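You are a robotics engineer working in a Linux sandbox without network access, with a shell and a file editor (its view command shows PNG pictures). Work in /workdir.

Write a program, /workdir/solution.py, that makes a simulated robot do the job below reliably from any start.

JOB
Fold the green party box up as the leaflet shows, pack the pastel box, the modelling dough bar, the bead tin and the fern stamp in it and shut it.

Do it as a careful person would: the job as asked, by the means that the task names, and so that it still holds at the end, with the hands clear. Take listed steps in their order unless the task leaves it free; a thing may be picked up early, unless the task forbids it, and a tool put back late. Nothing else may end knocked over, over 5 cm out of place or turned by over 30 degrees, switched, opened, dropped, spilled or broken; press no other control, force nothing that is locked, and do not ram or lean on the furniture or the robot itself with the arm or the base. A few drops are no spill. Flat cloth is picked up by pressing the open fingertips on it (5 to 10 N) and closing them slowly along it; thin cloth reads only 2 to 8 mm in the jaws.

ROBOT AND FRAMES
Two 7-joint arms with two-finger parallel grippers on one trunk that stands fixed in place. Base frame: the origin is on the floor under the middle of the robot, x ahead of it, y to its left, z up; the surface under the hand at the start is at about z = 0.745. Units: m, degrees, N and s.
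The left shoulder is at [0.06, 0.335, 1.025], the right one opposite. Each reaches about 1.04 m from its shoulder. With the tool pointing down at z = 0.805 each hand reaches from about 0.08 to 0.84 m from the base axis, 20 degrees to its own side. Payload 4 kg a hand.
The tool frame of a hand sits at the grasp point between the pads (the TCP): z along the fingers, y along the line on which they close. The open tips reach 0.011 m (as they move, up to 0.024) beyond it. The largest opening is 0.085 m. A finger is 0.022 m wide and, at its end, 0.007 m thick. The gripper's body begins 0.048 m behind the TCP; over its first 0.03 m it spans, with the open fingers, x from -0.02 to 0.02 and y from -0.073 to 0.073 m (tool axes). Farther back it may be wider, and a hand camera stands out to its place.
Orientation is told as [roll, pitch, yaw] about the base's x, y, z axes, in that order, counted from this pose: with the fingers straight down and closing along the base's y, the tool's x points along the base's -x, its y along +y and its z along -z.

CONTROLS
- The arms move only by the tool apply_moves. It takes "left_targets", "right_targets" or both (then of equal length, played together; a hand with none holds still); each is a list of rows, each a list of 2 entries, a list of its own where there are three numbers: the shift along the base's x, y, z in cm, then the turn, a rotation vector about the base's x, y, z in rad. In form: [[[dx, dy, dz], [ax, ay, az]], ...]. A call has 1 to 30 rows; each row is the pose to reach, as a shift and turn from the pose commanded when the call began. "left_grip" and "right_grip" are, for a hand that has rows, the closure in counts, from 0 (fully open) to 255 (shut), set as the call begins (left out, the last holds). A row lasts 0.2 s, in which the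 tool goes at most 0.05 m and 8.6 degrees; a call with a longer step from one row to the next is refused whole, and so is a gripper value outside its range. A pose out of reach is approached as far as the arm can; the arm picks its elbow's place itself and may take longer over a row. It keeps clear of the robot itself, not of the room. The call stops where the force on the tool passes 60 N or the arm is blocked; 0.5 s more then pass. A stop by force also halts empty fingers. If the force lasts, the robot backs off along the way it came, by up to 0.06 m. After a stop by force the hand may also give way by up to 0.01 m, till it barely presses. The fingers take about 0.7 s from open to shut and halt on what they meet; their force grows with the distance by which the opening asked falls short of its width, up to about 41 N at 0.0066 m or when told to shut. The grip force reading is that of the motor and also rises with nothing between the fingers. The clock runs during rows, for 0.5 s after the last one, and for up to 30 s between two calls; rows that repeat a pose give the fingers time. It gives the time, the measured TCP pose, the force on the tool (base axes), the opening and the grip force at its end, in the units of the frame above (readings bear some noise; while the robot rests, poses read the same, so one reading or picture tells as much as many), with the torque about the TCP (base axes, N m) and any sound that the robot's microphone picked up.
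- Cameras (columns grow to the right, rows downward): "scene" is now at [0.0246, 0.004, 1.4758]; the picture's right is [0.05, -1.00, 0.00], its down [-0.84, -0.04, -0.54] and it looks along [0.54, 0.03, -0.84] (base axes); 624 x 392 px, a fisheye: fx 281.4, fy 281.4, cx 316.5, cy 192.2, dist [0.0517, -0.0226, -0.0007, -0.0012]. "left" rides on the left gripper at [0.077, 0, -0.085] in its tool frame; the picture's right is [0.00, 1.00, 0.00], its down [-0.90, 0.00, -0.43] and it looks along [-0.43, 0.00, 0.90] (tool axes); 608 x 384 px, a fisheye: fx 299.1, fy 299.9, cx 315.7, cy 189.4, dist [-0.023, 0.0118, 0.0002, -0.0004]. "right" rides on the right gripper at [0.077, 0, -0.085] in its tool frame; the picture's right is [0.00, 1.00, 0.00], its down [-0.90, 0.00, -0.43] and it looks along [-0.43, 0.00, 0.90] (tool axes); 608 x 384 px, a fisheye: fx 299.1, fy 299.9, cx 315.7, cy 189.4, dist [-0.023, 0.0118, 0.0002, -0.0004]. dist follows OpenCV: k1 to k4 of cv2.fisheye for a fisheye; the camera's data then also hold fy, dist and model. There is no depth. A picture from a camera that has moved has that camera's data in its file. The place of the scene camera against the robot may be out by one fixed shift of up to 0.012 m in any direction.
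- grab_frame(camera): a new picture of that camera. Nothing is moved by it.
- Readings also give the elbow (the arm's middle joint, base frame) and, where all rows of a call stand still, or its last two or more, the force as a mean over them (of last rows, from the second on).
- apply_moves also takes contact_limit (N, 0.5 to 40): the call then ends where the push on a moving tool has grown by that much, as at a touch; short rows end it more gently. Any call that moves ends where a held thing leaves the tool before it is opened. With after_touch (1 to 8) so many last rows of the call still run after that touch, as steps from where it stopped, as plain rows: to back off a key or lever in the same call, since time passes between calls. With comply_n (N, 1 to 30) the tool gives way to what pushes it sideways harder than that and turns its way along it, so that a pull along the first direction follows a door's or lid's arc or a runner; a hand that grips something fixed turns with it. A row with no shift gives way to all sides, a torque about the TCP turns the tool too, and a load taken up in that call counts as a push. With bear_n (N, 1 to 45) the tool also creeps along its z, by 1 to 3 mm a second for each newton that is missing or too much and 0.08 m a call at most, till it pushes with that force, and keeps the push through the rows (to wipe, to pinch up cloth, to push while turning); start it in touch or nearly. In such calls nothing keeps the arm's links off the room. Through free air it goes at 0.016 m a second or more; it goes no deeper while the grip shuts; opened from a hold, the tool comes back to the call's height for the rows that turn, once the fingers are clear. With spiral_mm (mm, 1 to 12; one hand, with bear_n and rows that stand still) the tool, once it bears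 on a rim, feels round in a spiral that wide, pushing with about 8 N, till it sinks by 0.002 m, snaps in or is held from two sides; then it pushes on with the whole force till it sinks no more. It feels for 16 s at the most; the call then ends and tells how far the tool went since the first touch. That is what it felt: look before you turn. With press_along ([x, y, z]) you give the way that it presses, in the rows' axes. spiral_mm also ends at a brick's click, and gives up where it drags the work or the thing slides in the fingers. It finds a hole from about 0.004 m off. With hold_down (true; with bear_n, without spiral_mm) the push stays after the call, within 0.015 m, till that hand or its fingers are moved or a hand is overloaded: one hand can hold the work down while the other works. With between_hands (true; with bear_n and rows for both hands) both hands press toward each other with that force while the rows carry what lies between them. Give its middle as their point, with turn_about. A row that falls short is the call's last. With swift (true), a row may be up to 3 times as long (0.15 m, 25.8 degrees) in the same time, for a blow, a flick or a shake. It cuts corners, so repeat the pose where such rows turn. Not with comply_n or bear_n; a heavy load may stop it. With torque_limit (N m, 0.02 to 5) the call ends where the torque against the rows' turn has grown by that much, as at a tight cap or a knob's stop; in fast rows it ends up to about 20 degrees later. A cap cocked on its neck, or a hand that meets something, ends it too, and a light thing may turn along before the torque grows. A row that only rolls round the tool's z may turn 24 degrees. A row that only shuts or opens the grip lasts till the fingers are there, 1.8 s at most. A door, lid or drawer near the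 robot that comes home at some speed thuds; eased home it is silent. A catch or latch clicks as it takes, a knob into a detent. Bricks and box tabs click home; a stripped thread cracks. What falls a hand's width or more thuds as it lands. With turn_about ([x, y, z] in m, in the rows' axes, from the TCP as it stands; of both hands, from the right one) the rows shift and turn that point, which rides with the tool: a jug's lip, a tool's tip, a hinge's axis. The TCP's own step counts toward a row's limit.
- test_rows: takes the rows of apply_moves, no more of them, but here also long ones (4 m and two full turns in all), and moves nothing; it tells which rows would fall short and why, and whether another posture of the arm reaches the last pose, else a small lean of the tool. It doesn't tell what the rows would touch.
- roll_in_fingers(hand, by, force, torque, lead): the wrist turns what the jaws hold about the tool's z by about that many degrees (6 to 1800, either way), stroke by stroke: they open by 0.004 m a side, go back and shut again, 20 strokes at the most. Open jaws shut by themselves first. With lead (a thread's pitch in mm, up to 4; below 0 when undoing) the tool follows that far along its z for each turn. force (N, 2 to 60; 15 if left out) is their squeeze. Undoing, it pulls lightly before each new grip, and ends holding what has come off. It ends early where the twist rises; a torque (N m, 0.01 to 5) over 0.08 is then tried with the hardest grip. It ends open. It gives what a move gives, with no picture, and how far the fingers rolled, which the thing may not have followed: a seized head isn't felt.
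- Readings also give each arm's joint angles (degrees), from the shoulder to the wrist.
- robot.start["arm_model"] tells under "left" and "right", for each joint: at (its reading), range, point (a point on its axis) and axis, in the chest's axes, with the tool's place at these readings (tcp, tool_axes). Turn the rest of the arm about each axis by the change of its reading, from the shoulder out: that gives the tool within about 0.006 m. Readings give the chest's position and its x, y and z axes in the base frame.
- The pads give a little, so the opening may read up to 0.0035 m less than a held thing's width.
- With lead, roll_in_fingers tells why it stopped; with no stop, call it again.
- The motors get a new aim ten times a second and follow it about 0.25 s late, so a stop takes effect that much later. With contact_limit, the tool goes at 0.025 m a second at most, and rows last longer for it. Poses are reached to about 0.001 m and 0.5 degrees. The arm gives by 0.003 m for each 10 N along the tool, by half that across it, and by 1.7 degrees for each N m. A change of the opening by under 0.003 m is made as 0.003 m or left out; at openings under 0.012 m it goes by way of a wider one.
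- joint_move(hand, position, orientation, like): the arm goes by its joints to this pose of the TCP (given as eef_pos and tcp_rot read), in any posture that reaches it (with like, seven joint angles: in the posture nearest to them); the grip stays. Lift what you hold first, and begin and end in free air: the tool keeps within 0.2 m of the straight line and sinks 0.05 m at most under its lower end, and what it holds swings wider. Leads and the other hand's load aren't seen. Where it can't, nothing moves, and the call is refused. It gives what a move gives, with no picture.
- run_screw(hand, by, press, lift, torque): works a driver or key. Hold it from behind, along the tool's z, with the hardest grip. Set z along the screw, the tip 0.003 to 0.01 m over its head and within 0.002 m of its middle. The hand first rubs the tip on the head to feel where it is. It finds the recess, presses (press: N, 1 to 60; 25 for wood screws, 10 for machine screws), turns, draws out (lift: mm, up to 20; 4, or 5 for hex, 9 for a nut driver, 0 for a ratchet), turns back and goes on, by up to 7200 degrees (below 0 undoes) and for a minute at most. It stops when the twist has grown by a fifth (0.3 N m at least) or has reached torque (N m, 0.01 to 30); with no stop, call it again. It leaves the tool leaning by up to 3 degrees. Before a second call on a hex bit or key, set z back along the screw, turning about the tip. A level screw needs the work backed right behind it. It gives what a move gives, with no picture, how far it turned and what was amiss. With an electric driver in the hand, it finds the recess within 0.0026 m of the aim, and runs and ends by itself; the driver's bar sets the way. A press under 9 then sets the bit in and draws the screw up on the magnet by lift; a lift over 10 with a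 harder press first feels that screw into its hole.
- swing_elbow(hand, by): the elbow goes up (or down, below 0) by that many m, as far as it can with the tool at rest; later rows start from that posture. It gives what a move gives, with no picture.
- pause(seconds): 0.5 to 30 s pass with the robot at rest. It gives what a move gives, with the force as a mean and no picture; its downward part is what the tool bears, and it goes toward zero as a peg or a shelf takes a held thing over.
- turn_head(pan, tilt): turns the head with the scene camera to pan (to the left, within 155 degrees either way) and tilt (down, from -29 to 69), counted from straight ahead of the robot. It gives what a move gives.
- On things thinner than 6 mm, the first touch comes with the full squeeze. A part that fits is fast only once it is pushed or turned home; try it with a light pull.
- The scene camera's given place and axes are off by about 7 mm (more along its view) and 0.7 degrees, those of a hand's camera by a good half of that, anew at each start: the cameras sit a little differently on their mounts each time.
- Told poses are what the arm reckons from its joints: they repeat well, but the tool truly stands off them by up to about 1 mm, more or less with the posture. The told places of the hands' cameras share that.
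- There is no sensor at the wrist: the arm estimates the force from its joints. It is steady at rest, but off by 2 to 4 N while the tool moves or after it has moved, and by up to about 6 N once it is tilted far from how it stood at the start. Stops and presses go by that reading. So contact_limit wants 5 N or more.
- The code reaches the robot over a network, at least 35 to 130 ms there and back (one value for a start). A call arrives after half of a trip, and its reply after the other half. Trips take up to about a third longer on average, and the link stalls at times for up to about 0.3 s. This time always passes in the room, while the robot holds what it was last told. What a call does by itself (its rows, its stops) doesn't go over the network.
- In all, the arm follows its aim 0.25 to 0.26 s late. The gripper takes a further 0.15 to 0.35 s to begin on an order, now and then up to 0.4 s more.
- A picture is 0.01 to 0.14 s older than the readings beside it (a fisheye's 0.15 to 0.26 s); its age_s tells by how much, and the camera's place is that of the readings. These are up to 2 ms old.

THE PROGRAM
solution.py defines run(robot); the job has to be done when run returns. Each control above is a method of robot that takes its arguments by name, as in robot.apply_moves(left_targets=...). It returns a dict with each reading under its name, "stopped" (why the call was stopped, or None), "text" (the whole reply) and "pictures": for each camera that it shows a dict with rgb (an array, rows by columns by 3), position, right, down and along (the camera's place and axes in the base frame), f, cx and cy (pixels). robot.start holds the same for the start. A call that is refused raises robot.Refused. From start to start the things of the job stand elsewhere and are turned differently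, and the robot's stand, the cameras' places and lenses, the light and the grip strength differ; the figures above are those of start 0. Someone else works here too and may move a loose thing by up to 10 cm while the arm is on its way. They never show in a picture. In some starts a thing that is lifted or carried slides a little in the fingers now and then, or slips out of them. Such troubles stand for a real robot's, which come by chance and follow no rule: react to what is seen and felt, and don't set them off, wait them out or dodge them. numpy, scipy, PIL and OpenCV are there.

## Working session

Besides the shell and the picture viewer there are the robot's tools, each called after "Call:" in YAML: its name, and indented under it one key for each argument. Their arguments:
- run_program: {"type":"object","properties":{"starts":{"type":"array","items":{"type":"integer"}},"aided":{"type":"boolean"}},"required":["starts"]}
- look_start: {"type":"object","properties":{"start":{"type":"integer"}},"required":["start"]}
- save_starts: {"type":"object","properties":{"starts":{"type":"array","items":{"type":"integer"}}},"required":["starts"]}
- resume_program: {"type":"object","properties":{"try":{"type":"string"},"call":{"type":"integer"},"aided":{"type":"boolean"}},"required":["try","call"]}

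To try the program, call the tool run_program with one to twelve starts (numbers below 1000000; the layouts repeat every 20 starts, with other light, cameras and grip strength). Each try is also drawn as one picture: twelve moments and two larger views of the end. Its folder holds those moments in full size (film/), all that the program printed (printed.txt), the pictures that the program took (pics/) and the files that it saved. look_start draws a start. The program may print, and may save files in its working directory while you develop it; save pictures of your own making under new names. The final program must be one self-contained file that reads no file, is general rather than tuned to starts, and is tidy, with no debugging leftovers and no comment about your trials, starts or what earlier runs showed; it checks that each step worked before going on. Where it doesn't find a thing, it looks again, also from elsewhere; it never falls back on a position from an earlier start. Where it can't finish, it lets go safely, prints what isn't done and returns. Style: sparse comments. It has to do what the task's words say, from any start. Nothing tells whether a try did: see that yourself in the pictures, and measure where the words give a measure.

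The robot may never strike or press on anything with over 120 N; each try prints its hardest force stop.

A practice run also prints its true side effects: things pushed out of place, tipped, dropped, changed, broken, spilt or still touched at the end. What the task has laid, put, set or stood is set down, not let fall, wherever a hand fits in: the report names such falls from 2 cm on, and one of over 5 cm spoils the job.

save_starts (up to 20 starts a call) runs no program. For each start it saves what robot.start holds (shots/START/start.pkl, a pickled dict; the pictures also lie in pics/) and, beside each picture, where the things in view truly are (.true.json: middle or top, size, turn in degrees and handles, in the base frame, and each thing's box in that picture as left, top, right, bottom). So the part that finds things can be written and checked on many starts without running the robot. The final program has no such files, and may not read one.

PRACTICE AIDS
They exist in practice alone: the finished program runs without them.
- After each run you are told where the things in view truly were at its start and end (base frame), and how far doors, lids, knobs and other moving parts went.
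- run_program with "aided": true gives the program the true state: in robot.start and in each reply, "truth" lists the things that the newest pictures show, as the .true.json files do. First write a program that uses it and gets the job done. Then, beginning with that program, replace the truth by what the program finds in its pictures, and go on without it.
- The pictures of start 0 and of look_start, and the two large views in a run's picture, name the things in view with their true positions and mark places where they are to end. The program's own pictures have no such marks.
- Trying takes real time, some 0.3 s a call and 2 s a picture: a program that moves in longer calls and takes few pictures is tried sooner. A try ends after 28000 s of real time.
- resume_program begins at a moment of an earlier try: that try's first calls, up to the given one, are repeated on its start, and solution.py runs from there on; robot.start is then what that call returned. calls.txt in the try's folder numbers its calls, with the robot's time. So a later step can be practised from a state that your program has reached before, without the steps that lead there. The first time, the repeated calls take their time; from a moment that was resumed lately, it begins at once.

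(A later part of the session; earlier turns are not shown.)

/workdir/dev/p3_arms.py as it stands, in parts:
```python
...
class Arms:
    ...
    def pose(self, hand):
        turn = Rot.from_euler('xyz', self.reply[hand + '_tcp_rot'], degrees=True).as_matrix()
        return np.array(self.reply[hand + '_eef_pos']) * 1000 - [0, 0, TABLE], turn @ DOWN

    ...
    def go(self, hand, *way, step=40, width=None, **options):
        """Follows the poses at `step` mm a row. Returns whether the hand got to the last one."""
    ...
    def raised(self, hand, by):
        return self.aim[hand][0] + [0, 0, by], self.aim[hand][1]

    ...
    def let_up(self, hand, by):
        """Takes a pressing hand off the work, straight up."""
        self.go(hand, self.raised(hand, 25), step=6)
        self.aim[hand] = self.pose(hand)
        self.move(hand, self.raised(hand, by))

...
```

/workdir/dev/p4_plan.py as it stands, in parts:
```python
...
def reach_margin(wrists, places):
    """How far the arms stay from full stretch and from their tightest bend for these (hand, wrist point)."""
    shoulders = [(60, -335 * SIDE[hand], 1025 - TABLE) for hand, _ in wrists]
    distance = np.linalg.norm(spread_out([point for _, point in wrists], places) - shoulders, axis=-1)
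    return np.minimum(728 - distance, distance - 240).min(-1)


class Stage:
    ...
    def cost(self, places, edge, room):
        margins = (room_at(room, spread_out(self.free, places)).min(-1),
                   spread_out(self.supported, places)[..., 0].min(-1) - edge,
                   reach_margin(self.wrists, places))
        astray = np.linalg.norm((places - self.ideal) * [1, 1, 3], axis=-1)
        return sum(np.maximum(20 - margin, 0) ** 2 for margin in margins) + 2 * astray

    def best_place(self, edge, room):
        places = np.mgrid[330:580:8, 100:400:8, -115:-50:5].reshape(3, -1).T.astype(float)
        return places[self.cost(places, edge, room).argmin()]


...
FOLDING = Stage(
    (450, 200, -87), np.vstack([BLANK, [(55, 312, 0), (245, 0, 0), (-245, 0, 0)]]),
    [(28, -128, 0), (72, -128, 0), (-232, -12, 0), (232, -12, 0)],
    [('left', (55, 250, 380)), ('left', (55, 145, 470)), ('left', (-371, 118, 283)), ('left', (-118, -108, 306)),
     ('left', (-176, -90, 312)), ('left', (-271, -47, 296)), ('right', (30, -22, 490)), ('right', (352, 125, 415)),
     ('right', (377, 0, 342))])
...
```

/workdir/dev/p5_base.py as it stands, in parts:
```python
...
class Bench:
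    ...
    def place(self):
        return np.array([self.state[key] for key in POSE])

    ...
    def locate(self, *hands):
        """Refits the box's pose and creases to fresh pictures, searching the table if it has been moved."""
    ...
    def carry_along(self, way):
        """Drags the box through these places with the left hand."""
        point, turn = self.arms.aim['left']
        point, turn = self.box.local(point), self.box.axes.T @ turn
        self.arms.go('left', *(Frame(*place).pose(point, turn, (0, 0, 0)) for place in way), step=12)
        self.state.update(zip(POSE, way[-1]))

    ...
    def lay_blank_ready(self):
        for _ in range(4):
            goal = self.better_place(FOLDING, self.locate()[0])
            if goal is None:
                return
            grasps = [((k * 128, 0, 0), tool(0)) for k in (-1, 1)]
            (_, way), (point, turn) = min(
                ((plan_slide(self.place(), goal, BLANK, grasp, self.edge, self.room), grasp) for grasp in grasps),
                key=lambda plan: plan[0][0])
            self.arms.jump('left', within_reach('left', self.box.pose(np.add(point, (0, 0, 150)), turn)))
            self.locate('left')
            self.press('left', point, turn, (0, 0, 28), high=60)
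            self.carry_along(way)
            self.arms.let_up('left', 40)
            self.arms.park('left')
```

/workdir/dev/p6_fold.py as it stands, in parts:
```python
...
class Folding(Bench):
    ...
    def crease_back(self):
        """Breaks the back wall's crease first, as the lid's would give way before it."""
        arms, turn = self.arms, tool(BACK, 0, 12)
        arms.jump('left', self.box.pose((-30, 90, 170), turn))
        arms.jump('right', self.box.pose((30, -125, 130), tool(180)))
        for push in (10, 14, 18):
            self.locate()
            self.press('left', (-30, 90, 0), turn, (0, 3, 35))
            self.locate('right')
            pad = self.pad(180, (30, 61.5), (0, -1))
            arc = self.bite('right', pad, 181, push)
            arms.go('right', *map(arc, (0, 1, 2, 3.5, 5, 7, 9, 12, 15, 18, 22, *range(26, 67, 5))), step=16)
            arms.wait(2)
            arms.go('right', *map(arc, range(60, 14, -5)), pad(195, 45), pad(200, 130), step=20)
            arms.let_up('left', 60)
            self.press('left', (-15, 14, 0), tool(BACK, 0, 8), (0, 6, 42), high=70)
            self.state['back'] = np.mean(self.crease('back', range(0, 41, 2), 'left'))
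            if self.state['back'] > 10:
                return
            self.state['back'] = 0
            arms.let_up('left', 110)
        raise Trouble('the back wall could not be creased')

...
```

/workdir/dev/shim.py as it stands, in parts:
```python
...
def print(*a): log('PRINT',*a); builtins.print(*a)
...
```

View /workdir/runs/065_start8/film.png

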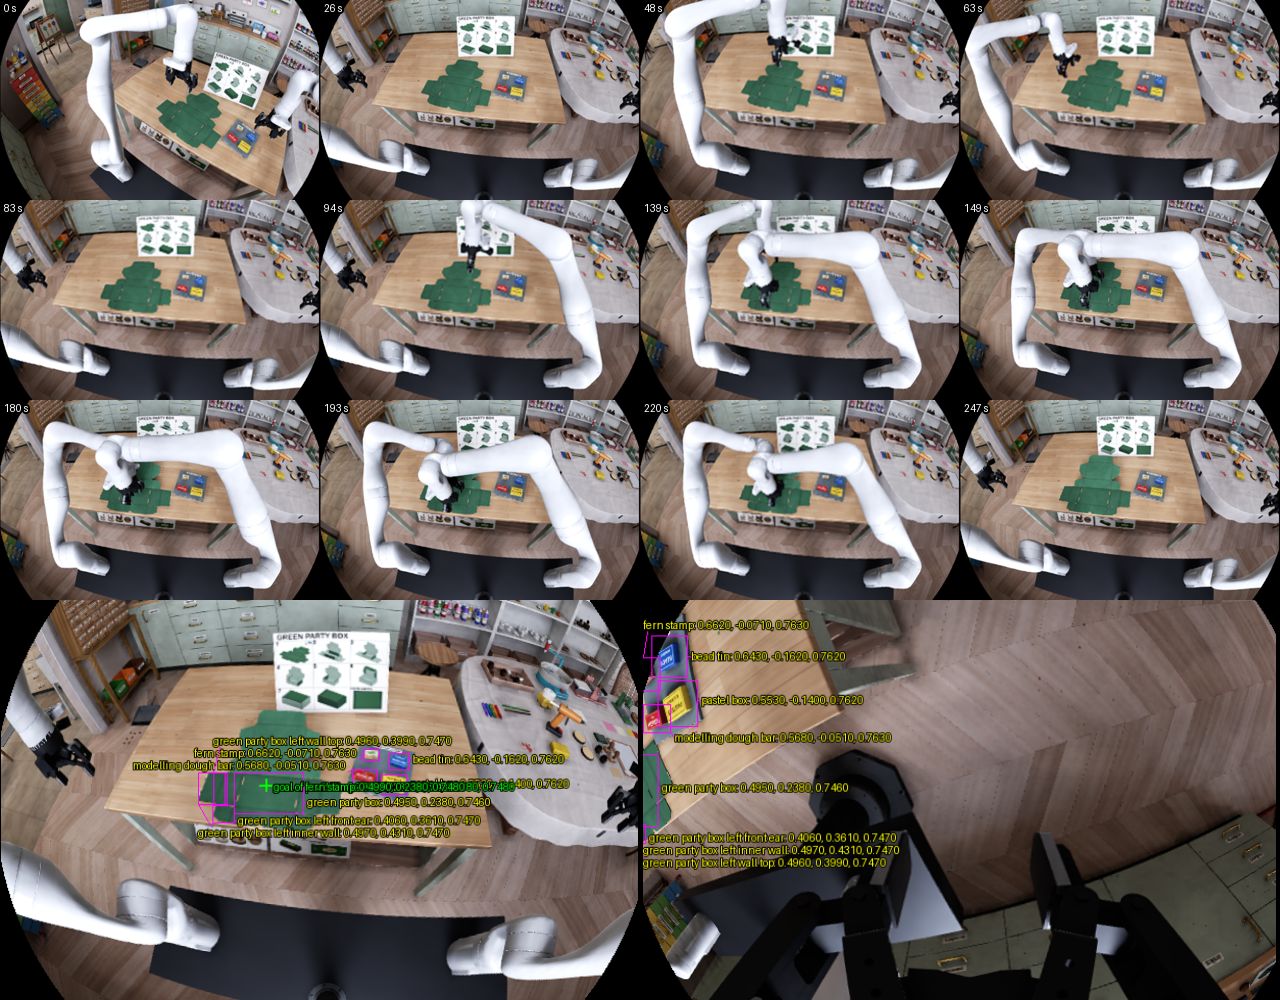

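```bash
cd /workdir; cat dev/t_plan.py; cat dev/off.py; grep -h "LOCATE" runs/06[45]_start*/log.txt | awk '/back=/ && !s[FILENAME]++' | head -3; for d in runs/06[2345]_start*; do echo $d $(grep -m1 -o "edge [0-9.]*" $d/log.txt) $(grep -B100 -m1 "crease_back>bite" $d/log.txt | grep LOCATE | tail -1 | grep -o "\[[^]]*\]" | head -1) $(grep -B10 -m1 "crease_front>bite" $d/log.txt | grep LOCATE | tail -1 | grep -o "\[[^]]*\]" | head -1) $(grep -m1 -o "TILT[0-9]* B=[0-9]*" $d/log.txt); done
```

```text
exec(open('dev/off.py').read())
C=pickle.load(open('dev/cal048.pkl','rb')); ims=[]; L=json.load(open('dev/layouts.json'))
for n in range(20):
    if n in C: v=views(f'048_start{n}')[3]; st=C[n]
    else:
        v=View('scene',pickle.load(open(f'shots/{n}/start.pkl','rb'))['pictures']['scene']); st=new_state(); st.update(search(v,st,range(-180,180,4))[1]); st=fit([v],st,POSE)[0]
        T=L[str(n)]['green party box']; d=v.axes@[T[0][0]*1000-st['x'],T[0][1]*1000-st['y'],0]; st.update(x=T[0][0]*1000,y=T[0][1]*1000); st.update({('scene',3+i):d[i] for i in range(3)}); st=fit([v],st,mounting('scene'))[0]
    e,room=survey_table(v,st); im=v.sample(v.rgb,v.project(MAP,st)); t=time.time()
    im[np.abs(room)<5]=(255,0,255); im[int((e-120)/4)]=(0,0,255)
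    g=FOLDING.best_place(e,room); g2=PACKING.best_place(e,room); s0=np.array([st['x'],st['y'],st['yaw']])
    r=[plan_slide(s0,g,BLANK,((k*128,0,0),tool(0)),e,room) for k in(-1,1)]; c,way=min(r,key=lambda x:x[0])
    mg=lambda S,p:np.array([room_at(room,spread_out(S.free,p)).min(),spread_out(S.supported,p)[...,0].min()-e,reach_margin(S.wrists,p)])
    print(n,s0,'->',g,mg(FOLDING,g),'slide',[round(x[0]) for x in r],'clear',round(room_at(room,spread_out(BLANK,way)).min()),'|',g2,mg(PACKING,g2),'%.1fs'%(time.time()-t))
    im=im.astype(np.uint8).copy(); cell=lambda P:np.round((P[:,[1,0]]-[-700,120])/4).astype(np.int32)
    for p in PANELS.values(): cv2.polylines(im,[cell(spread_out([(u,v,0) for u,v in p[3]],g))],True,(0,0,0))
    cv2.polylines(im,[cell(spread_out([(u,v,0) for u,v in PANELS['base'][3]],g2))],True,(255,255,255)); cv2.polylines(im,[cell(way)],False,(255,0,0))
    ims.append(im[::-1,::-1])
grid(ims,4)
import glob,json,pickle,time,sys
from PIL import Image
exec(''.join(open(f).read() for f in sorted(glob.glob('/workdir/dev/p[0-8]_*.py'))))
np.set_printoptions(precision=1, suppress=True, linewidth=220)
def load(path):
    path=path.replace('.png',''); c=json.load(open(path+'.json')); c['rgb']=np.array(Image.open(path+'.png').convert('RGB'))
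    return View(path.split('_')[-1],c)
def views(run): return [load(f) for f in sorted(glob.glob(f'/workdir/runs/{run}/pics/*.png'))]
def grid(ims,cols,path='/workdir/pics/a.png'):
    h=max(i.shape[0] for i in ims); w=max(i.shape[1] for i in ims); W=np.zeros((h*((len(ims)+cols-1)//cols),w*cols,3),np.uint8)
    for k,i in enumerate(ims): W[h*(k//cols):h*(k//cols)+i.shape[0],w*(k%cols):w*(k%cols)+i.shape[1]]=np.clip(i,0,255)
    Image.fromarray(W).save(path)
def overlay(v,st,z=1,crop=False):
    (o,p,t,n),vis=match_edges(v,st,2.5); px=silhouette(v,st)[1]
    im=cv2.resize(v.rgb,None,fx=z,fy=z,interpolation=cv2.INTER_CUBIC).clip(0,255).astype(np.uint8).copy()
    for q in px: cv2.circle(im,tuple(np.round((q+.5)*z-.5).astype(int).tolist()),0,(255,255,0),-1)
    for q in t: cv2.circle(im,tuple(np.round((q+.5)*z-.5).astype(int).tolist()),0 if z<2 else 1,(255,0,255),-1)
    if crop:
        a=np.maximum(((px.min(0)-15)*z).astype(int),0); b=((px.max(0)+15)*z).astype(int); im=im[a[1]:b[1],a[0]:b[0]]
    return im
def mnt(st,c): return np.array([st[c,i] for i in range(6)])
83 LOCATE right 0.88 [391.5 297.  -99.6] d(1,2,-0.7) sd [0.2 0.3 0.1] back=21 | 
runs/062_start0 edge 322.0 [462.9 197.3 -89.9] TILT63 B=63
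runs/062_start3 edge 270.0 [440.3 214.7 -98.7] TILT62 B=62
runs/062_start7 edge 318.0 [479.5 198.5 -90.8] TILT62 B=62
runs/063_start4 edge 278.0 [428.1 297.3 -96.6] TILT63 B=63
runs/063_start5 edge 374.0 [515.3 222.5 -68.2] TILT63 B=62
runs/063_start7 edge 318.0 [479.1 200.8 -91.9] TILT61 B=61
runs/064_start11 edge 222.0 [395.6 295.6 -99.5] [391.5 297. -99.6] TILT63 B=62
runs/064_start13 edge 222.0 [409.9 197.5 -97.3] [403.3 198.7 -96.9] TILT11 B=11
runs/064_start5 edge 374.0 [504.3 214.1 -72.4] [498. 214.5 -72.5] TILT63 B=62
runs/065_start1 edge 322.0 [472.8 197. -79.6] [467.6 196.6 -79.6] TILT63 B=62
runs/065_start10 edge 226.0 [412.1 221.7 -96.9] [405.2 223.9 -97.5] TILT61 B=60
runs/065_start2 edge 270.0 [447.5 199.7 -79.5] [443.1 199.5 -79.7] TILT63 B=62
runs/065_start6 edge 322.0 [477. 200.2 -81.1] [470.9 200.9 -81.4] TILT63 B=62
runs/065_start8 edge 374.0 [508.8 234.1 -90.5] [501. 236.5 -90.5] TILT63 B=62
runs/065_start9 edge 222.0 [413.8 234.2 -94.3] [408.3 234.4 -94.4] TILT63 B=62
```

```bash
cd /workdir; python3 dev/t_plan.py; ./V 064_start13 130 175; ./V 065_start2 425 470
```

```text
0 [ 465.   229.  -112.5] -> [ 482.  164. -115.] [ 8.  13.6 15.5] slide [27, 35] clear 8 | [426. 172. -90.] [84.7 41.  69.3] 0.2s
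1 [525.2 121.3 -30.5] -> [466. 196. -85.] [51.2 18.9 38.8] slide [0, 0] clear 61 | [426. 172. -90.] [173.6  41.   69.3] 0.1s
2 [482.  126.  -29.5] -> [442. 196. -85.] [20.  46.9 27.2] slide [0, 0] clear 28 | [426. 172. -90.] [158.3  93.   69.3] 0.1s
3 [ 486.   320.  -170.5] -> [450. 212. -90.] [20.8 52.  43.2] slide [4, 4] clear 20 | [426. 172. -90.] [39.2 93.  69.3] 0.1s
4 [411.4 331.8 -67.4] -> [ 434.  284. -105.] [ 4.  13.7  8.3] slide [31, 31] clear 4 | [ 386.  236. -105.] [20.  21.3 26. ] 0.1s
5 [571.5 338.1 -86.6] -> [506. 220. -75.] [49.5 15.6 11.7] slide [0, 0] clear 20 | [458. 172. -90.] [93.5 21.  55.4] 0.1s
6 [497.3 203.4 -78.8] -> [466. 196. -85.] [30.4 18.9 38.8] slide [0, 0] clear 20 | [426. 172. -90.] [75.9 41.  69.3] 0.1s
7 [ 538.   245.  -123.7] -> [450. 100. -85.] [ 4.   2.9 23.5] slide [505, 732] clear -48 | [426. 172. -90.] [160.   41.   69.3] 0.1s
8 [525.  240.  -96.9] -> [506. 236. -90.] [12.   8.   8.2] slide [16, 16] clear 12 | [450. 172. -90.] [21.6 17.  59.8] 0.1s
9 [412.  221.  -91.2] -> [ 410.  236. -100.] [17.6 49.4 27.8] slide [9, 9] clear 14 | [426. 172. -90.] [ 32.  141.   69.3] 0.1s
10 [398.  319.  -58.9] -> [ 410.  220. -100.] [20.  41.4 26.2] slide [0, 0] clear 20 | [426. 172. -90.] [ 29.6 133.   69.3] 0.1s
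11 [ 397.  294. -100.] -> [ 394.  204. -110.] [20.  23.1 34.6] slide [0, 0] clear 20 | [426. 172. -90.] [ 60.  137.   69.3] 0.1s
12 [412.7 293.7   1.1] -> [ 410.  260. -100.] [20.  41.4 32.1] slide [48, 0] clear 20 | [426. 212. -90.] [ 20.8 133.   38.8] 0.1s
13 [448.  198.  -55.7] -> [ 394.  196. -105.] [16.  29.7 21.5] slide [49, 31] clear 8 | [426. 172. -90.] [ 97.6 141.   69.3] 0.1s
14 [ 389.   160.  -104.2] -> [ 442.  188. -110.] [20.  19.1 58.3] slide [8, 8] clear 13 | [426. 180. -90.] [24.  85.  65.7] 0.1s
15 [ 408.7  113.1 -150.8] -> [ 410.  196. -100.] [20.  49.4 25.4] slide [0, 0] clear 24 | [426. 172. -90.] [195.1 141.   69.3] 0.1s
16 [ 521.   260.  -127.7] -> [498. 220. -75.] [16.   3.6 19.5] slide [10, 10] clear 12 | [458. 172. -90.] [74.4 17.  55.4] 0.1s
17 [392.  129.  -84.4] -> [ 410.  196. -100.] [20.  41.4 25.4] slide [0, 0] clear 20 | [426. 172. -90.] [144.6 133.   69.3] 0.1s
18 [ 466.  207. -108.] -> [466. 196. -90.] [16.  20.  36.6] slide [4, 4] clear 20 | [426. 172. -90.] [164.   45.   69.3] 0.1s
19 [453.  192.  -84.2] -> [442. 196. -90.] [17.6 40.  36. ] slide [3, 3] clear 16 | [426. 172. -90.] [88.  89.  69.3] 0.1s
132 LOCATE right 0.89 [409.9 197.5 -97.3] d(1,3,-0.8) sd [0.2 0.3 0.1] |
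137 crease_back>bite R (31 -97 2) F(1 -10 5) w43 d(1,3,-0.8)
138 crease_back R (31 12 163) F(0 -1 2) w42 d(1,4,-0.8) TILT11 B=11 lo=2
140 . R (31 -118 133) F(0 -1 1) w42 TILT11
141 . L (-31 84 10) F(-0 -0 1) w85 d(1,-3,-0.6) TILT9
142 . L (-31 84 71) F(1 0 -1) w85 d(1,-4,-0.8)
148 crease_back>press L (-15 14 3) F(0 5 40) w86 
151 scan back (10.0, 16.0) ['scene', 'left']
154 LOCATE right 0.97 [403.3 198.7 -96.9] d(1,3,-1.2) sd [0.2 0.3 0.1] back=12 |
160 crease_front>bite R (26 -96 3) F(1 -17 4) w44 d(1,3,-1.2)
161 crease_front R (26 -76 47) F(4 -16 6) w45 d(1,3,-0.7) F=48
162 . R (26 -116 73) F(-1 1 2) w42 F=21
165 scan front (18.0, 24.0) ['scene', 'right']
168 LOCATE right 0.90 [404.3 197.3 -96.9] d(0,2,-0.7) sd [0.4 0.5 0.1] front=19 back=12 |
169 raise_front R (72 -146 67) F(-0 -1 2) w0 d(0,2,-0.7)
170 . R (72 -137 6) F(0 -2 2) w0 
172 . R (72 -42 33) F(1 -4 6) w0 F=132 lo=0
173 . R (72 -34 25) F(5 -11 14) w0 F=145 lfe=-22 rfe=-22
425 pack_item>put_in R (-37 16 32) F(0 -1 -1) w56 d(-1,-1,-0.2)
426 . R (-25 -2 100) F(-0 -1 -0) w56 
427 pack_item>lies_inside R (-0 -15 164) F(1 -2 1) w85 
429 ITEM pastel right 0.94 [456.6 245.6 10. ] true box[-41.6 21.9 11. ] tilt0 err(0 1 0)
430 pack_item>lies_inside>to_gate R (250 -20 153) F(0 -0 1) w85 d(-1,-1,-0.3)
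431 pack_item>pick R (421 9 129) F(-0 -2 1) w85 
434 ITEM dough right 0.96 [ 525.5 -210.5 44. ] true box[419.4 6.3 18. ] tilt0 err(1 0 -1)
435 pack_item>pick R (420 6 43) F(0 -1 0) w85 d(-1,-1,-0.2)
436 . R (420 7 9) F(-0 -3 7) w79 touch
437 STOP stopped in row 2 (right hand): the held thing left the tool; the commanded pose is now the measured one w 0.0 0.0 [0.5, -0.2, 0.7]
438 pack_item>pick R (420 6 18) F(0 -1 2) w85 
439 pack_item>pick>grip R (420 6 12) F(0 -1 2) w66 
440 pack_item>pick R (420 6 67) F(-1 -0 0) w66 
441 STOP stopped in row 5 (right hand): the held thing left the tool; the commanded pose is now the measured one w 0.0 0.0 [0.491, -0.1, 0.8]
442 pack_item>to_gate R (250 -20 89) F(0 -0 -0) w58 
447 ITEM dough scene 0.86 [ 493. -151. 46.] true box[354.3 -15.2 13. ] tilt17 err(1 1 -3)
450 pack_item>pick R (356 -14 129) F(-1 -2 0) w83 
453 ITEM dough right 0.90 [ 490.5 -148.5 48. ] true box[354.3 -15.2 13. ] tilt17 err(-2 -1 -1)
454 pack_item>pick R (352 -16 40) F(1 -1 1) w73 
455 . R (353 -16 21) F(1 -1 2) w73 
456 . R (353 -16 22) F(-1 -1 1) w73 
457 . R (352 -16 0) F(0 -1 3) w71 touch
458 . R (353 -17 5) F(1 -1 -1) w74 
459 pack_item>pick>grip R (353 -17 3) F(1 -0 -0) w66 
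460 pack_item>pick R (353 -16 57) F(0 -1 0) w66 
461 pack_item>to_gate R (250 -20 89) F(-1 -0 1) w66 
462 pack_item>put_in R (25 -30 79) F(0 -1 0) w66 
465 LOCATE right 0.97 [441.7 200.8 -79.4] d(-1,-0,-0.3) sd [0.1 0.3 0.1] lid=1 rbe=83 rfe=86 |
465 ITEM dough right 0.76 [418.1 171.1 100. ] true box[ 24.2 -27.6 86. ] tilt0 err(1 -1 -1)
466 pack_item>put_in R (22 -31 80) F(-1 -2 1) w66 d(-1,-0,-0.3)
467 . R (34 -30 11) F(-0 -1 5) w66 d(-1,-0,-0.2)
468 pack_item>put_in>grip R (33 -30 12) F(-0 -2 -0) w74 
469 pack_item>put_in R (30 -31 32) F(0 -0 -0) w74 d(-1,-0,-0.3)
470 . R (18 -31 100) F(-1 -1 0) w74 
```

```bash
cd /workdir; cat > /tmp/a.py <<'E'
exec(open('dev/off.py').read())
for p in [(506,236,-90),(516,236,-90),(522,244,-90),(516,250,-80),(510,220,-75),(522,220,-75)]:
    print(p,np.array([reach_margin([w],np.array(p,float)) for w in FOLDING.wrists]))
print(FOLDING.wrists)
E
python3 /tmp/a.py; grep -h " n7[12][0-9] " runs/064_start5/log.txt runs/065_start8/log.txt| cut -c1-200; cat dev/t_wrists.py
```

```text
(506, 236, -90) [  8.2  88.4 101.8  99.5 125.6 194.8   9.3 101.7 237.7]
(516, 236, -90) [ -1.5  79.1  92.8 109.5 135.4 204.    3.3  92.6 228.6]
(522, 244, -90) [ -5.7  75.4  83.9 116.  142.9 212.6  -6.2  84.3 220. ]
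(516, 250, -80) [  2.9  80.6 137.8  90.4 106.  162.4  -7.9  23.9 161. ]
(510, 220, -75) [  7.8  81.2 185.8  77.5  80.7 120.9  17.1   8.7 144.8]
(522, 220, -75) [ -4.   70.  175.4  89.4  92.6 132.    9.7  -2.4 133.5]
[('left', (55, 250, 380)), ('left', (55, 145, 470)), ('left', (-371, 118, 283)), ('left', (-118, -108, 306)), ('left', (-176, -90, 312)), ('left', (-271, -47, 296)), ('right', (30, -22, 490)), ('right', (352, 125, 415)), ('right', (377, 0, 342))]
262 square_walls R (127 125 135) F(2 -1 1) w0 d(-2,3,-0.6)  sw71 n729 q[19, 78, -69, 15, 35, 88, 144] 
exec(open('/workdir/dev/t_reach.py').read())
def pick(G,places,skip=''):
    W=[(h,p-309.5*R[:,2],w) for (w,h),way in G.items() if not(skip and re.search(skip,w)) for p,R in way]
    sh=np.array([(60,-335*SIDE[h],280) for h,_,_ in W]); d=np.linalg.norm(spread_out([p for _,p,_ in W],places)-sh,axis=-1)
    M=np.minimum(728-d,d-240); true=M.min(1); rel=true>-15; cur=np.full(len(places),60.)
    while True:
        err=np.where(rel,np.minimum(cur,25)-np.minimum(true,25),0); i=err.argmax()
        if err[i]<4: break
        j=M[i].argmin(); cur=np.minimum(cur,M[:,j]); print(W[j][0],np.round(W[j][1]),W[j][2],'far' if d[i,j]>500 else 'near',places[i],'%.0f'%err[i])
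places=np.mgrid[370:560:10,120:360:10,-112:-60:6].reshape(3,-1).T.astype(float)
G=ops('063_start7','crease|raise|fold_ear|square|hold|_side'); pick(G,places,'raise_back')
print(); G2=ops('063_start7','pack|wing|flap|tuck|front$|pinch|release|aside|^$|^press'); G2={k:v for k,v in G2.items() if k not in G and 'raise' not in k[0]}; print([k for k in G2]); pick(G2,places)
table(G,[(450,200,-87),(430,280,-105),(430,300,-97),(500,220,-75),(490,230,-85),(500,260,-90),(420,200,-75)],60)
```

```bash
cd /workdir; for s in 065_start2 065_start10 064_start13; do echo == $s; grep -E "lay_blank_ready|plan" runs/$s/log.txt | grep -v -E "park|jump" | awk '/press/{p=$0;next}{if(p)print p; p=""; print}' | cut -c1-150 | head -24; done
```

```text
== 065_start2
  plan [483.6 125.1 -29.5] -> [442. 196. -85.] edge 270.0 margins [20.  46.9 27.2]
37 lay_blank_ready>press L (-128 0 2) F(-3 0 25) w86 d(-0,-1,-0.4)   
38 lay_blank_ready>carry_along L (-142 140 1) F(-3 -10 22) w87 d(-55,37,-35.7)   
39 lay_blank_ready L (-129 -1 18) F(-2 -1 -2) w85 d(7,11,19.2)   
40 lay_blank_ready L (-129 -1 58) F(-2 -3 -1) w85 d(7,11,19.2)   
  plan [455.  189.1 -65.4] -> [442. 196. -85.] edge 270.0 margins [20.  46.9 27.2]
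54 lay_blank_ready>press L (-128 -0 2) F(-2 -2 26) w86 d(0,-1,-0.4)   
55 lay_blank_ready>carry_along L (-131 28 1) F(1 -9 23) w87 d(-8,-5,-13.1)   
56 lay_blank_ready L (-130 -2 19) F(-1 0 -1) w85 d(-1,7,6.0)   
57 lay_blank_ready L (-130 -1 59) F(-0 -1 0) w85 d(-1,7,6.0)   
  plan [449.4 196.9 -78.8] -> [442. 196. -85.] edge 270.0 margins [20.  46.9 27.2]
72 lay_blank_ready>press L (-128 0 2) F(-2 -2 31) w86 d(0,-1,-0.2)   
73 lay_blank_ready>carry_along L (-125 2 1) F(0 -6 27) w87 d(0,-2,-0.2)   
74 lay_blank_ready L (-130 -1 17) F(-1 -2 -1) w85 d(-3,7,5.3)   
75 lay_blank_ready L (-129 -2 57) F(-1 -1 -0) w85 d(-3,7,5.3)   
  plan [449.6 198.8 -79.3] -> [442. 196. -85.] edge 270.0 margins [20.  46.9 27.2]
90 lay_blank_ready>press L (-127 0 2) F(-1 -1 29) w86 d(0,-1,-0.4)   
91 lay_blank_ready>carry_along L (-124 1 1) F(-2 -6 26) w87 d(0,-1,-0.4)   
92 lay_blank_ready L (-130 -2 17) F(-1 -2 -1) w85 d(-3,6,5.3)   
93 lay_blank_ready L (-130 -2 56) F(-1 -1 0) w85 d(-3,6,5.3)   
  plan [441.3 200.3 -79.4] -> None edge 270.0 margins [196.8  91.   27.7]
== 065_start10
  plan [398.7 319.2 -58.3] -> [ 410.  220. -100.] edge 226.0 margins [21.6 45.4 26.2]
37 lay_blank_ready>press L (-128 1 2) F(-4 -0 28) w86 d(1,-2,-0.8)   
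38 lay_blank_ready>carry_along L (-10 42 2) F(-11 -1 24) w87 d(80,-29,-29.7)   
39 lay_blank_ready L (-129 0 18) F(-1 -2 -2) w85 d(-15,5,11.8)   
40 lay_blank_ready L (-130 -0 58) F(-1 -1 -1) w85 d(-15,5,11.8)   
  plan [419.4 235.3 -87.7] -> [ 410.  220. -100.] edge 226.0 margins [20.8 45.4 26.2]
54 lay_blank_ready>press L (-129 0 2) F(-3 -1 26) w86 d(2,-2,-0.6)   
55 lay_blank_ready>carry_along L (-113 12 1) F(-6 -9 26) w87 d(10,3,-3.5)   
56 lay_blank_ready L (-128 -1 18) F(-2 -1 0) w85 d(-7,14,8.9)   
57 lay_blank_ready L (-129 -1 58) F(-1 -1 -0) w85 d(-7,14,8.9)   
  plan [426.8 225.1 -90.4] -> [ 410.  220. -100.] edge 226.0 margins [20.8 45.4 26.2]
72 lay_blank_ready>press L (-128 0 2) F(-1 -1 27) w86 d(2,-2,-0.8)   
73 lay_blank_ready>carry_along L (-123 -4 1) F(-3 -14 28) w87 d(6,-17,-7.1)   
74 lay_blank_ready L (-130 -3 17) F(-1 -1 -0) w85 d(-1,4,2.6)   
75 lay_blank_ready L (-131 -3 57) F(-2 -1 0) w85 d(-1,4,2.6)   
  plan [415.4 221.3 -96.8] -> None edge 226.0 margins [16.  53.8 23.9]
  plan [402.3 225.  -97.2] -> [426. 172. -90.] edge 226.0 margins [ 28.  137.   69.3]
  plan [425.5 173.3 -89.4] -> None edge 226.0 margins [ 28.  135.5  67.2]
== 064_start13
  plan [448.  196.5 -56.3] -> [ 410.  196. -100.] edge 222.0 margins [16.  49.4 25.4]
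37 lay_blank_ready>press L (-128 -0 2) F(-1 -2 25) w86 d(-1,2,0.3)   
39 lay_blank_ready>carry_along L (-116 55 1) F(-6 -7 22) w87 d(-10,-17,-27.9)   
41 lay_blank_ready L (-130 -1 18) F(0 1 0) w85 d(-3,18,15.8)   
42 lay_blank_ready L (-130 -1 58) F(1 1 -0) w85 d(-3,18,15.8)   
  plan [428.  195.2 -84.5] -> [ 410.  196. -100.] edge 222.0 margins [16.  49.4 25.4]
56 lay_blank_ready>press L (-129 1 2) F(-0 -2 26) w86 d(-0,1,0.3)   
57 lay_blank_ready>carry_along L (-126 12 1) F(-1 -10 26) w87 d(1,-5,-7.3)   
59 lay_blank_ready L (-129 -1 17) F(-0 -0 -1) w85 d(-1,15,8.2)   
60 lay_blank_ready L (-129 -0 58) F(-1 -1 -1) w85 d(-1,15,8.2)   
  plan [424.8 193.3 -92. ] -> [ 410.  196. -100.] edge 226.0 margins [16.  45.4 25.4]
75 lay_blank_ready>press L (-129 1 2) F(-3 -3 25) w86 d(-0,1,0.3)   
76 lay_blank_ready>carry_along L (-128 -3 1) F(2 -13 26) w87 d(-1,-12,-4.2)   
78 lay_blank_ready L (-129 -2 17) F(2 1 -2) w85 d(0,5,3.1)   
79 lay_blank_ready L (-129 -2 57) F(1 -1 -1) w85 d(0,5,3.1)   
  plan [414.9 194.3 -96.9] -> [ 410.  196. -100.] edge 222.0 margins [16.  49.4 25.4]
93 lay_blank_ready>press L (-129 -1 2) F(1 -3 26) w86 d(-0,1,-0.0)   
94 lay_blank_ready>carry_along L (-127 -3 1) F(3 -11 24) w87 d(1,-4,-0.7)   
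96 lay_blank_ready L (-129 -1 17) F(-1 -1 -2) w85 d(-1,3,2.0)   
97 lay_blank_ready L (-129 -1 57) F(2 -1 -1) w85 d(-1,3,2.0)   
  plan [403.6 200.4 -96.3] -> None edge 226.0 margins [118.4 104.   54.8]
```

```bash
cd /workdir; python3 - <<'E'
import re
def sub(f,a,b):
    s=open(f).read(); assert s.count(a)==1,(f,a,s.count(a)); open(f,'w').write(s.replace(a,b))
sub('dev/p3_arms.py','''        """Takes a pressing hand off the work, straight up."""
        self.go(hand, self.raised(hand, 25), step=6)
''','''        """Takes the load off a pressing hand where it stands, and lifts it."""
        point, turn = self.pose(hand)[0], self.aim[hand][1]
        self.go(hand, (point, turn), (point + [0, 0, 13], turn), step=6)
''')
sub('dev/p4_plan.py','''        return sum(np.maximum(20 - margin, 0) ** 2 for margin in margins) + 2 * astray
''','''        return sum(np.maximum(20 - m, 0) ** 2 + 40 * np.maximum(5 - m, 0) ** 2 for m in margins) + 2 * astray
''')
sub('dev/p4_plan.py','np.mgrid[330:580:8, 100:400:8, -115:-50:5]','np.mgrid[330:580:5, 100:400:8, -115:-50:5]')
sub('dev/p4_plan.py','''[(28, -128, 0), (72, -128, 0), (-232''','''[(14, -134, 0), (41, -134, 0), (72, -128, 0), (-232''')
sub('dev/p4_plan.py',"""('left', (55, 250, 380))""","""('left', (55, 240, 380))""")
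sub('dev/p4_plan.py',"""('right', (30, -22, 490))""","""('right', (30, -25, 480))""")
sub('dev/p5_base.py','''            self.carry_along(way)
            self.arms.let_up('left', 40)
''','''            # The blank lags and slips under the fingertips, so it is watched on the way.
            for part in (way[:8], way[8:], way[-1:], way[-1:]):
                self.carry_along(part)
                self.locate()
                if np.abs((self.place() - goal) * [1, 1, 2]).max() < 3:
                    break
            self.arms.let_up('left', 40)
''')
sub('dev/p6_fold.py','for push in (10, 14, 18):','for push in (11, 13, 16):')
E
python3 dev/t_plan.py; ./B
```

```text
0 [ 465.   229.  -112.5] -> [ 480.  140. -115.] [14.4 11.6 15.8] slide [19, 22] clear 11 | [430. 172. -90.] [83.9 45.  70.3] 0.2s
1 [525.2 121.3 -30.5] -> [475. 196. -85.] [39.2 20.7 39.5] slide [0, 0] clear 56 | [430. 172. -90.] [172.8  45.   70.3] 0.1s
2 [482.  126.  -29.5] -> [445. 196. -90.] [20. 41. 39.] slide [0, 0] clear 24 | [430. 172. -90.] [157.5  97.   70.3] 0.1s
3 [ 486.   320.  -170.5] -> [450. 212. -90.] [20.8 46.  43.2] slide [4, 4] clear 20 | [430. 172. -90.] [37.6 97.  70.3] 0.1s
4 [411.4 331.8 -67.4] -> [ 430.  284. -105.] [ 5.6  9.7 13.8] slide [26, 26] clear 6 | [ 385.  236. -105.] [21.6 20.3 26.4] 0.1s
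5 [571.5 338.1 -86.6] -> [510. 204. -75.] [34.4 10.2 14. ] slide [0, 0] clear 20 | [455. 172. -90.] [93.5 18.  57.1] 0.2s
6 [497.3 203.4 -78.8] -> [475. 196. -85.] [25.6 20.7 39.5] slide [0, 0] clear 20 | [430. 172. -90.] [74.3 45.  70.3] 0.1s
7 [ 538.   245.  -123.7] -> [ 475.  108. -115.] [4.  6.6 3.9] slide [570, 688] clear -50 | [430. 172. -90.] [160.   45.   70.3] 0.1s
8 [525.  240.  -96.9] -> [515. 236. -90.] [12.  11.   8.6] slide [17, 17] clear 12 | [450. 172. -90.] [21.6 17.  59.8] 0.1s
9 [412.  221.  -91.2] -> [ 410.  236. -100.] [17.6 48.9 27.8] slide [9, 9] clear 14 | [430. 172. -90.] [ 32.8 145.   70.3] 0.2s
10 [398.  319.  -58.9] -> [ 410.  220. -100.] [20.  40.9 26.2] slide [0, 0] clear 20 | [430. 172. -90.] [ 28.8 137.   70.3] 0.1s
11 [ 397.  294. -100.] -> [ 395.  204. -110.] [20.  24.1 35.6] slide [0, 0] clear 20 | [430. 172. -90.] [ 60.  141.   70.3] 0.1s
12 [412.7 293.7   1.1] -> [ 410.  260. -100.] [20.  40.9 32.1] slide [48, 0] clear 20 | [430. 212. -90.] [ 20.  137.   36.8] 0.1s
13 [448.  198.  -55.7] -> [ 400.  220. -100.] [16.  38.9 16.2] slide [46, 30] clear 8 | [430. 172. -90.] [ 98.4 145.   70.3] 0.2s
14 [ 389.   160.  -104.2] -> [ 440.  188. -110.] [20.  17.1 68.8] slide [7, 7] clear 13 | [430. 172. -90.] [16.  89.  70.3] 0.1s
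15 [ 408.7  113.1 -150.8] -> [ 410.  196. -100.] [20.  48.9 25.4] slide [0, 0] clear 24 | [430. 172. -90.] [194.3 145.   70.3] 0.1s
16 [ 521.   260.  -127.7] -> [510. 212. -75.] [ 4.   6.2 11.4] slide [36, 38] clear 4 | [460. 172. -90.] [73.6 19.  54.3] 0.1s
17 [392.  129.  -84.4] -> [ 410.  196. -100.] [20.  40.9 25.4] slide [0, 0] clear 20 | [430. 172. -90.] [146.2 137.   70.3] 0.2s
18 [ 466.  207. -108.] -> [465. 196. -90.] [16.  13.  47.1] slide [4, 4] clear 20 | [430. 172. -90.] [164.8  49.   70.3] 0.1s
19 [453.  192.  -84.2] -> [440. 196. -90.] [17.6 32.  34. ] slide [3, 3] clear 16 | [430. 172. -90.] [88.  93.  70.3] 0.1s
1421 solution.py
```

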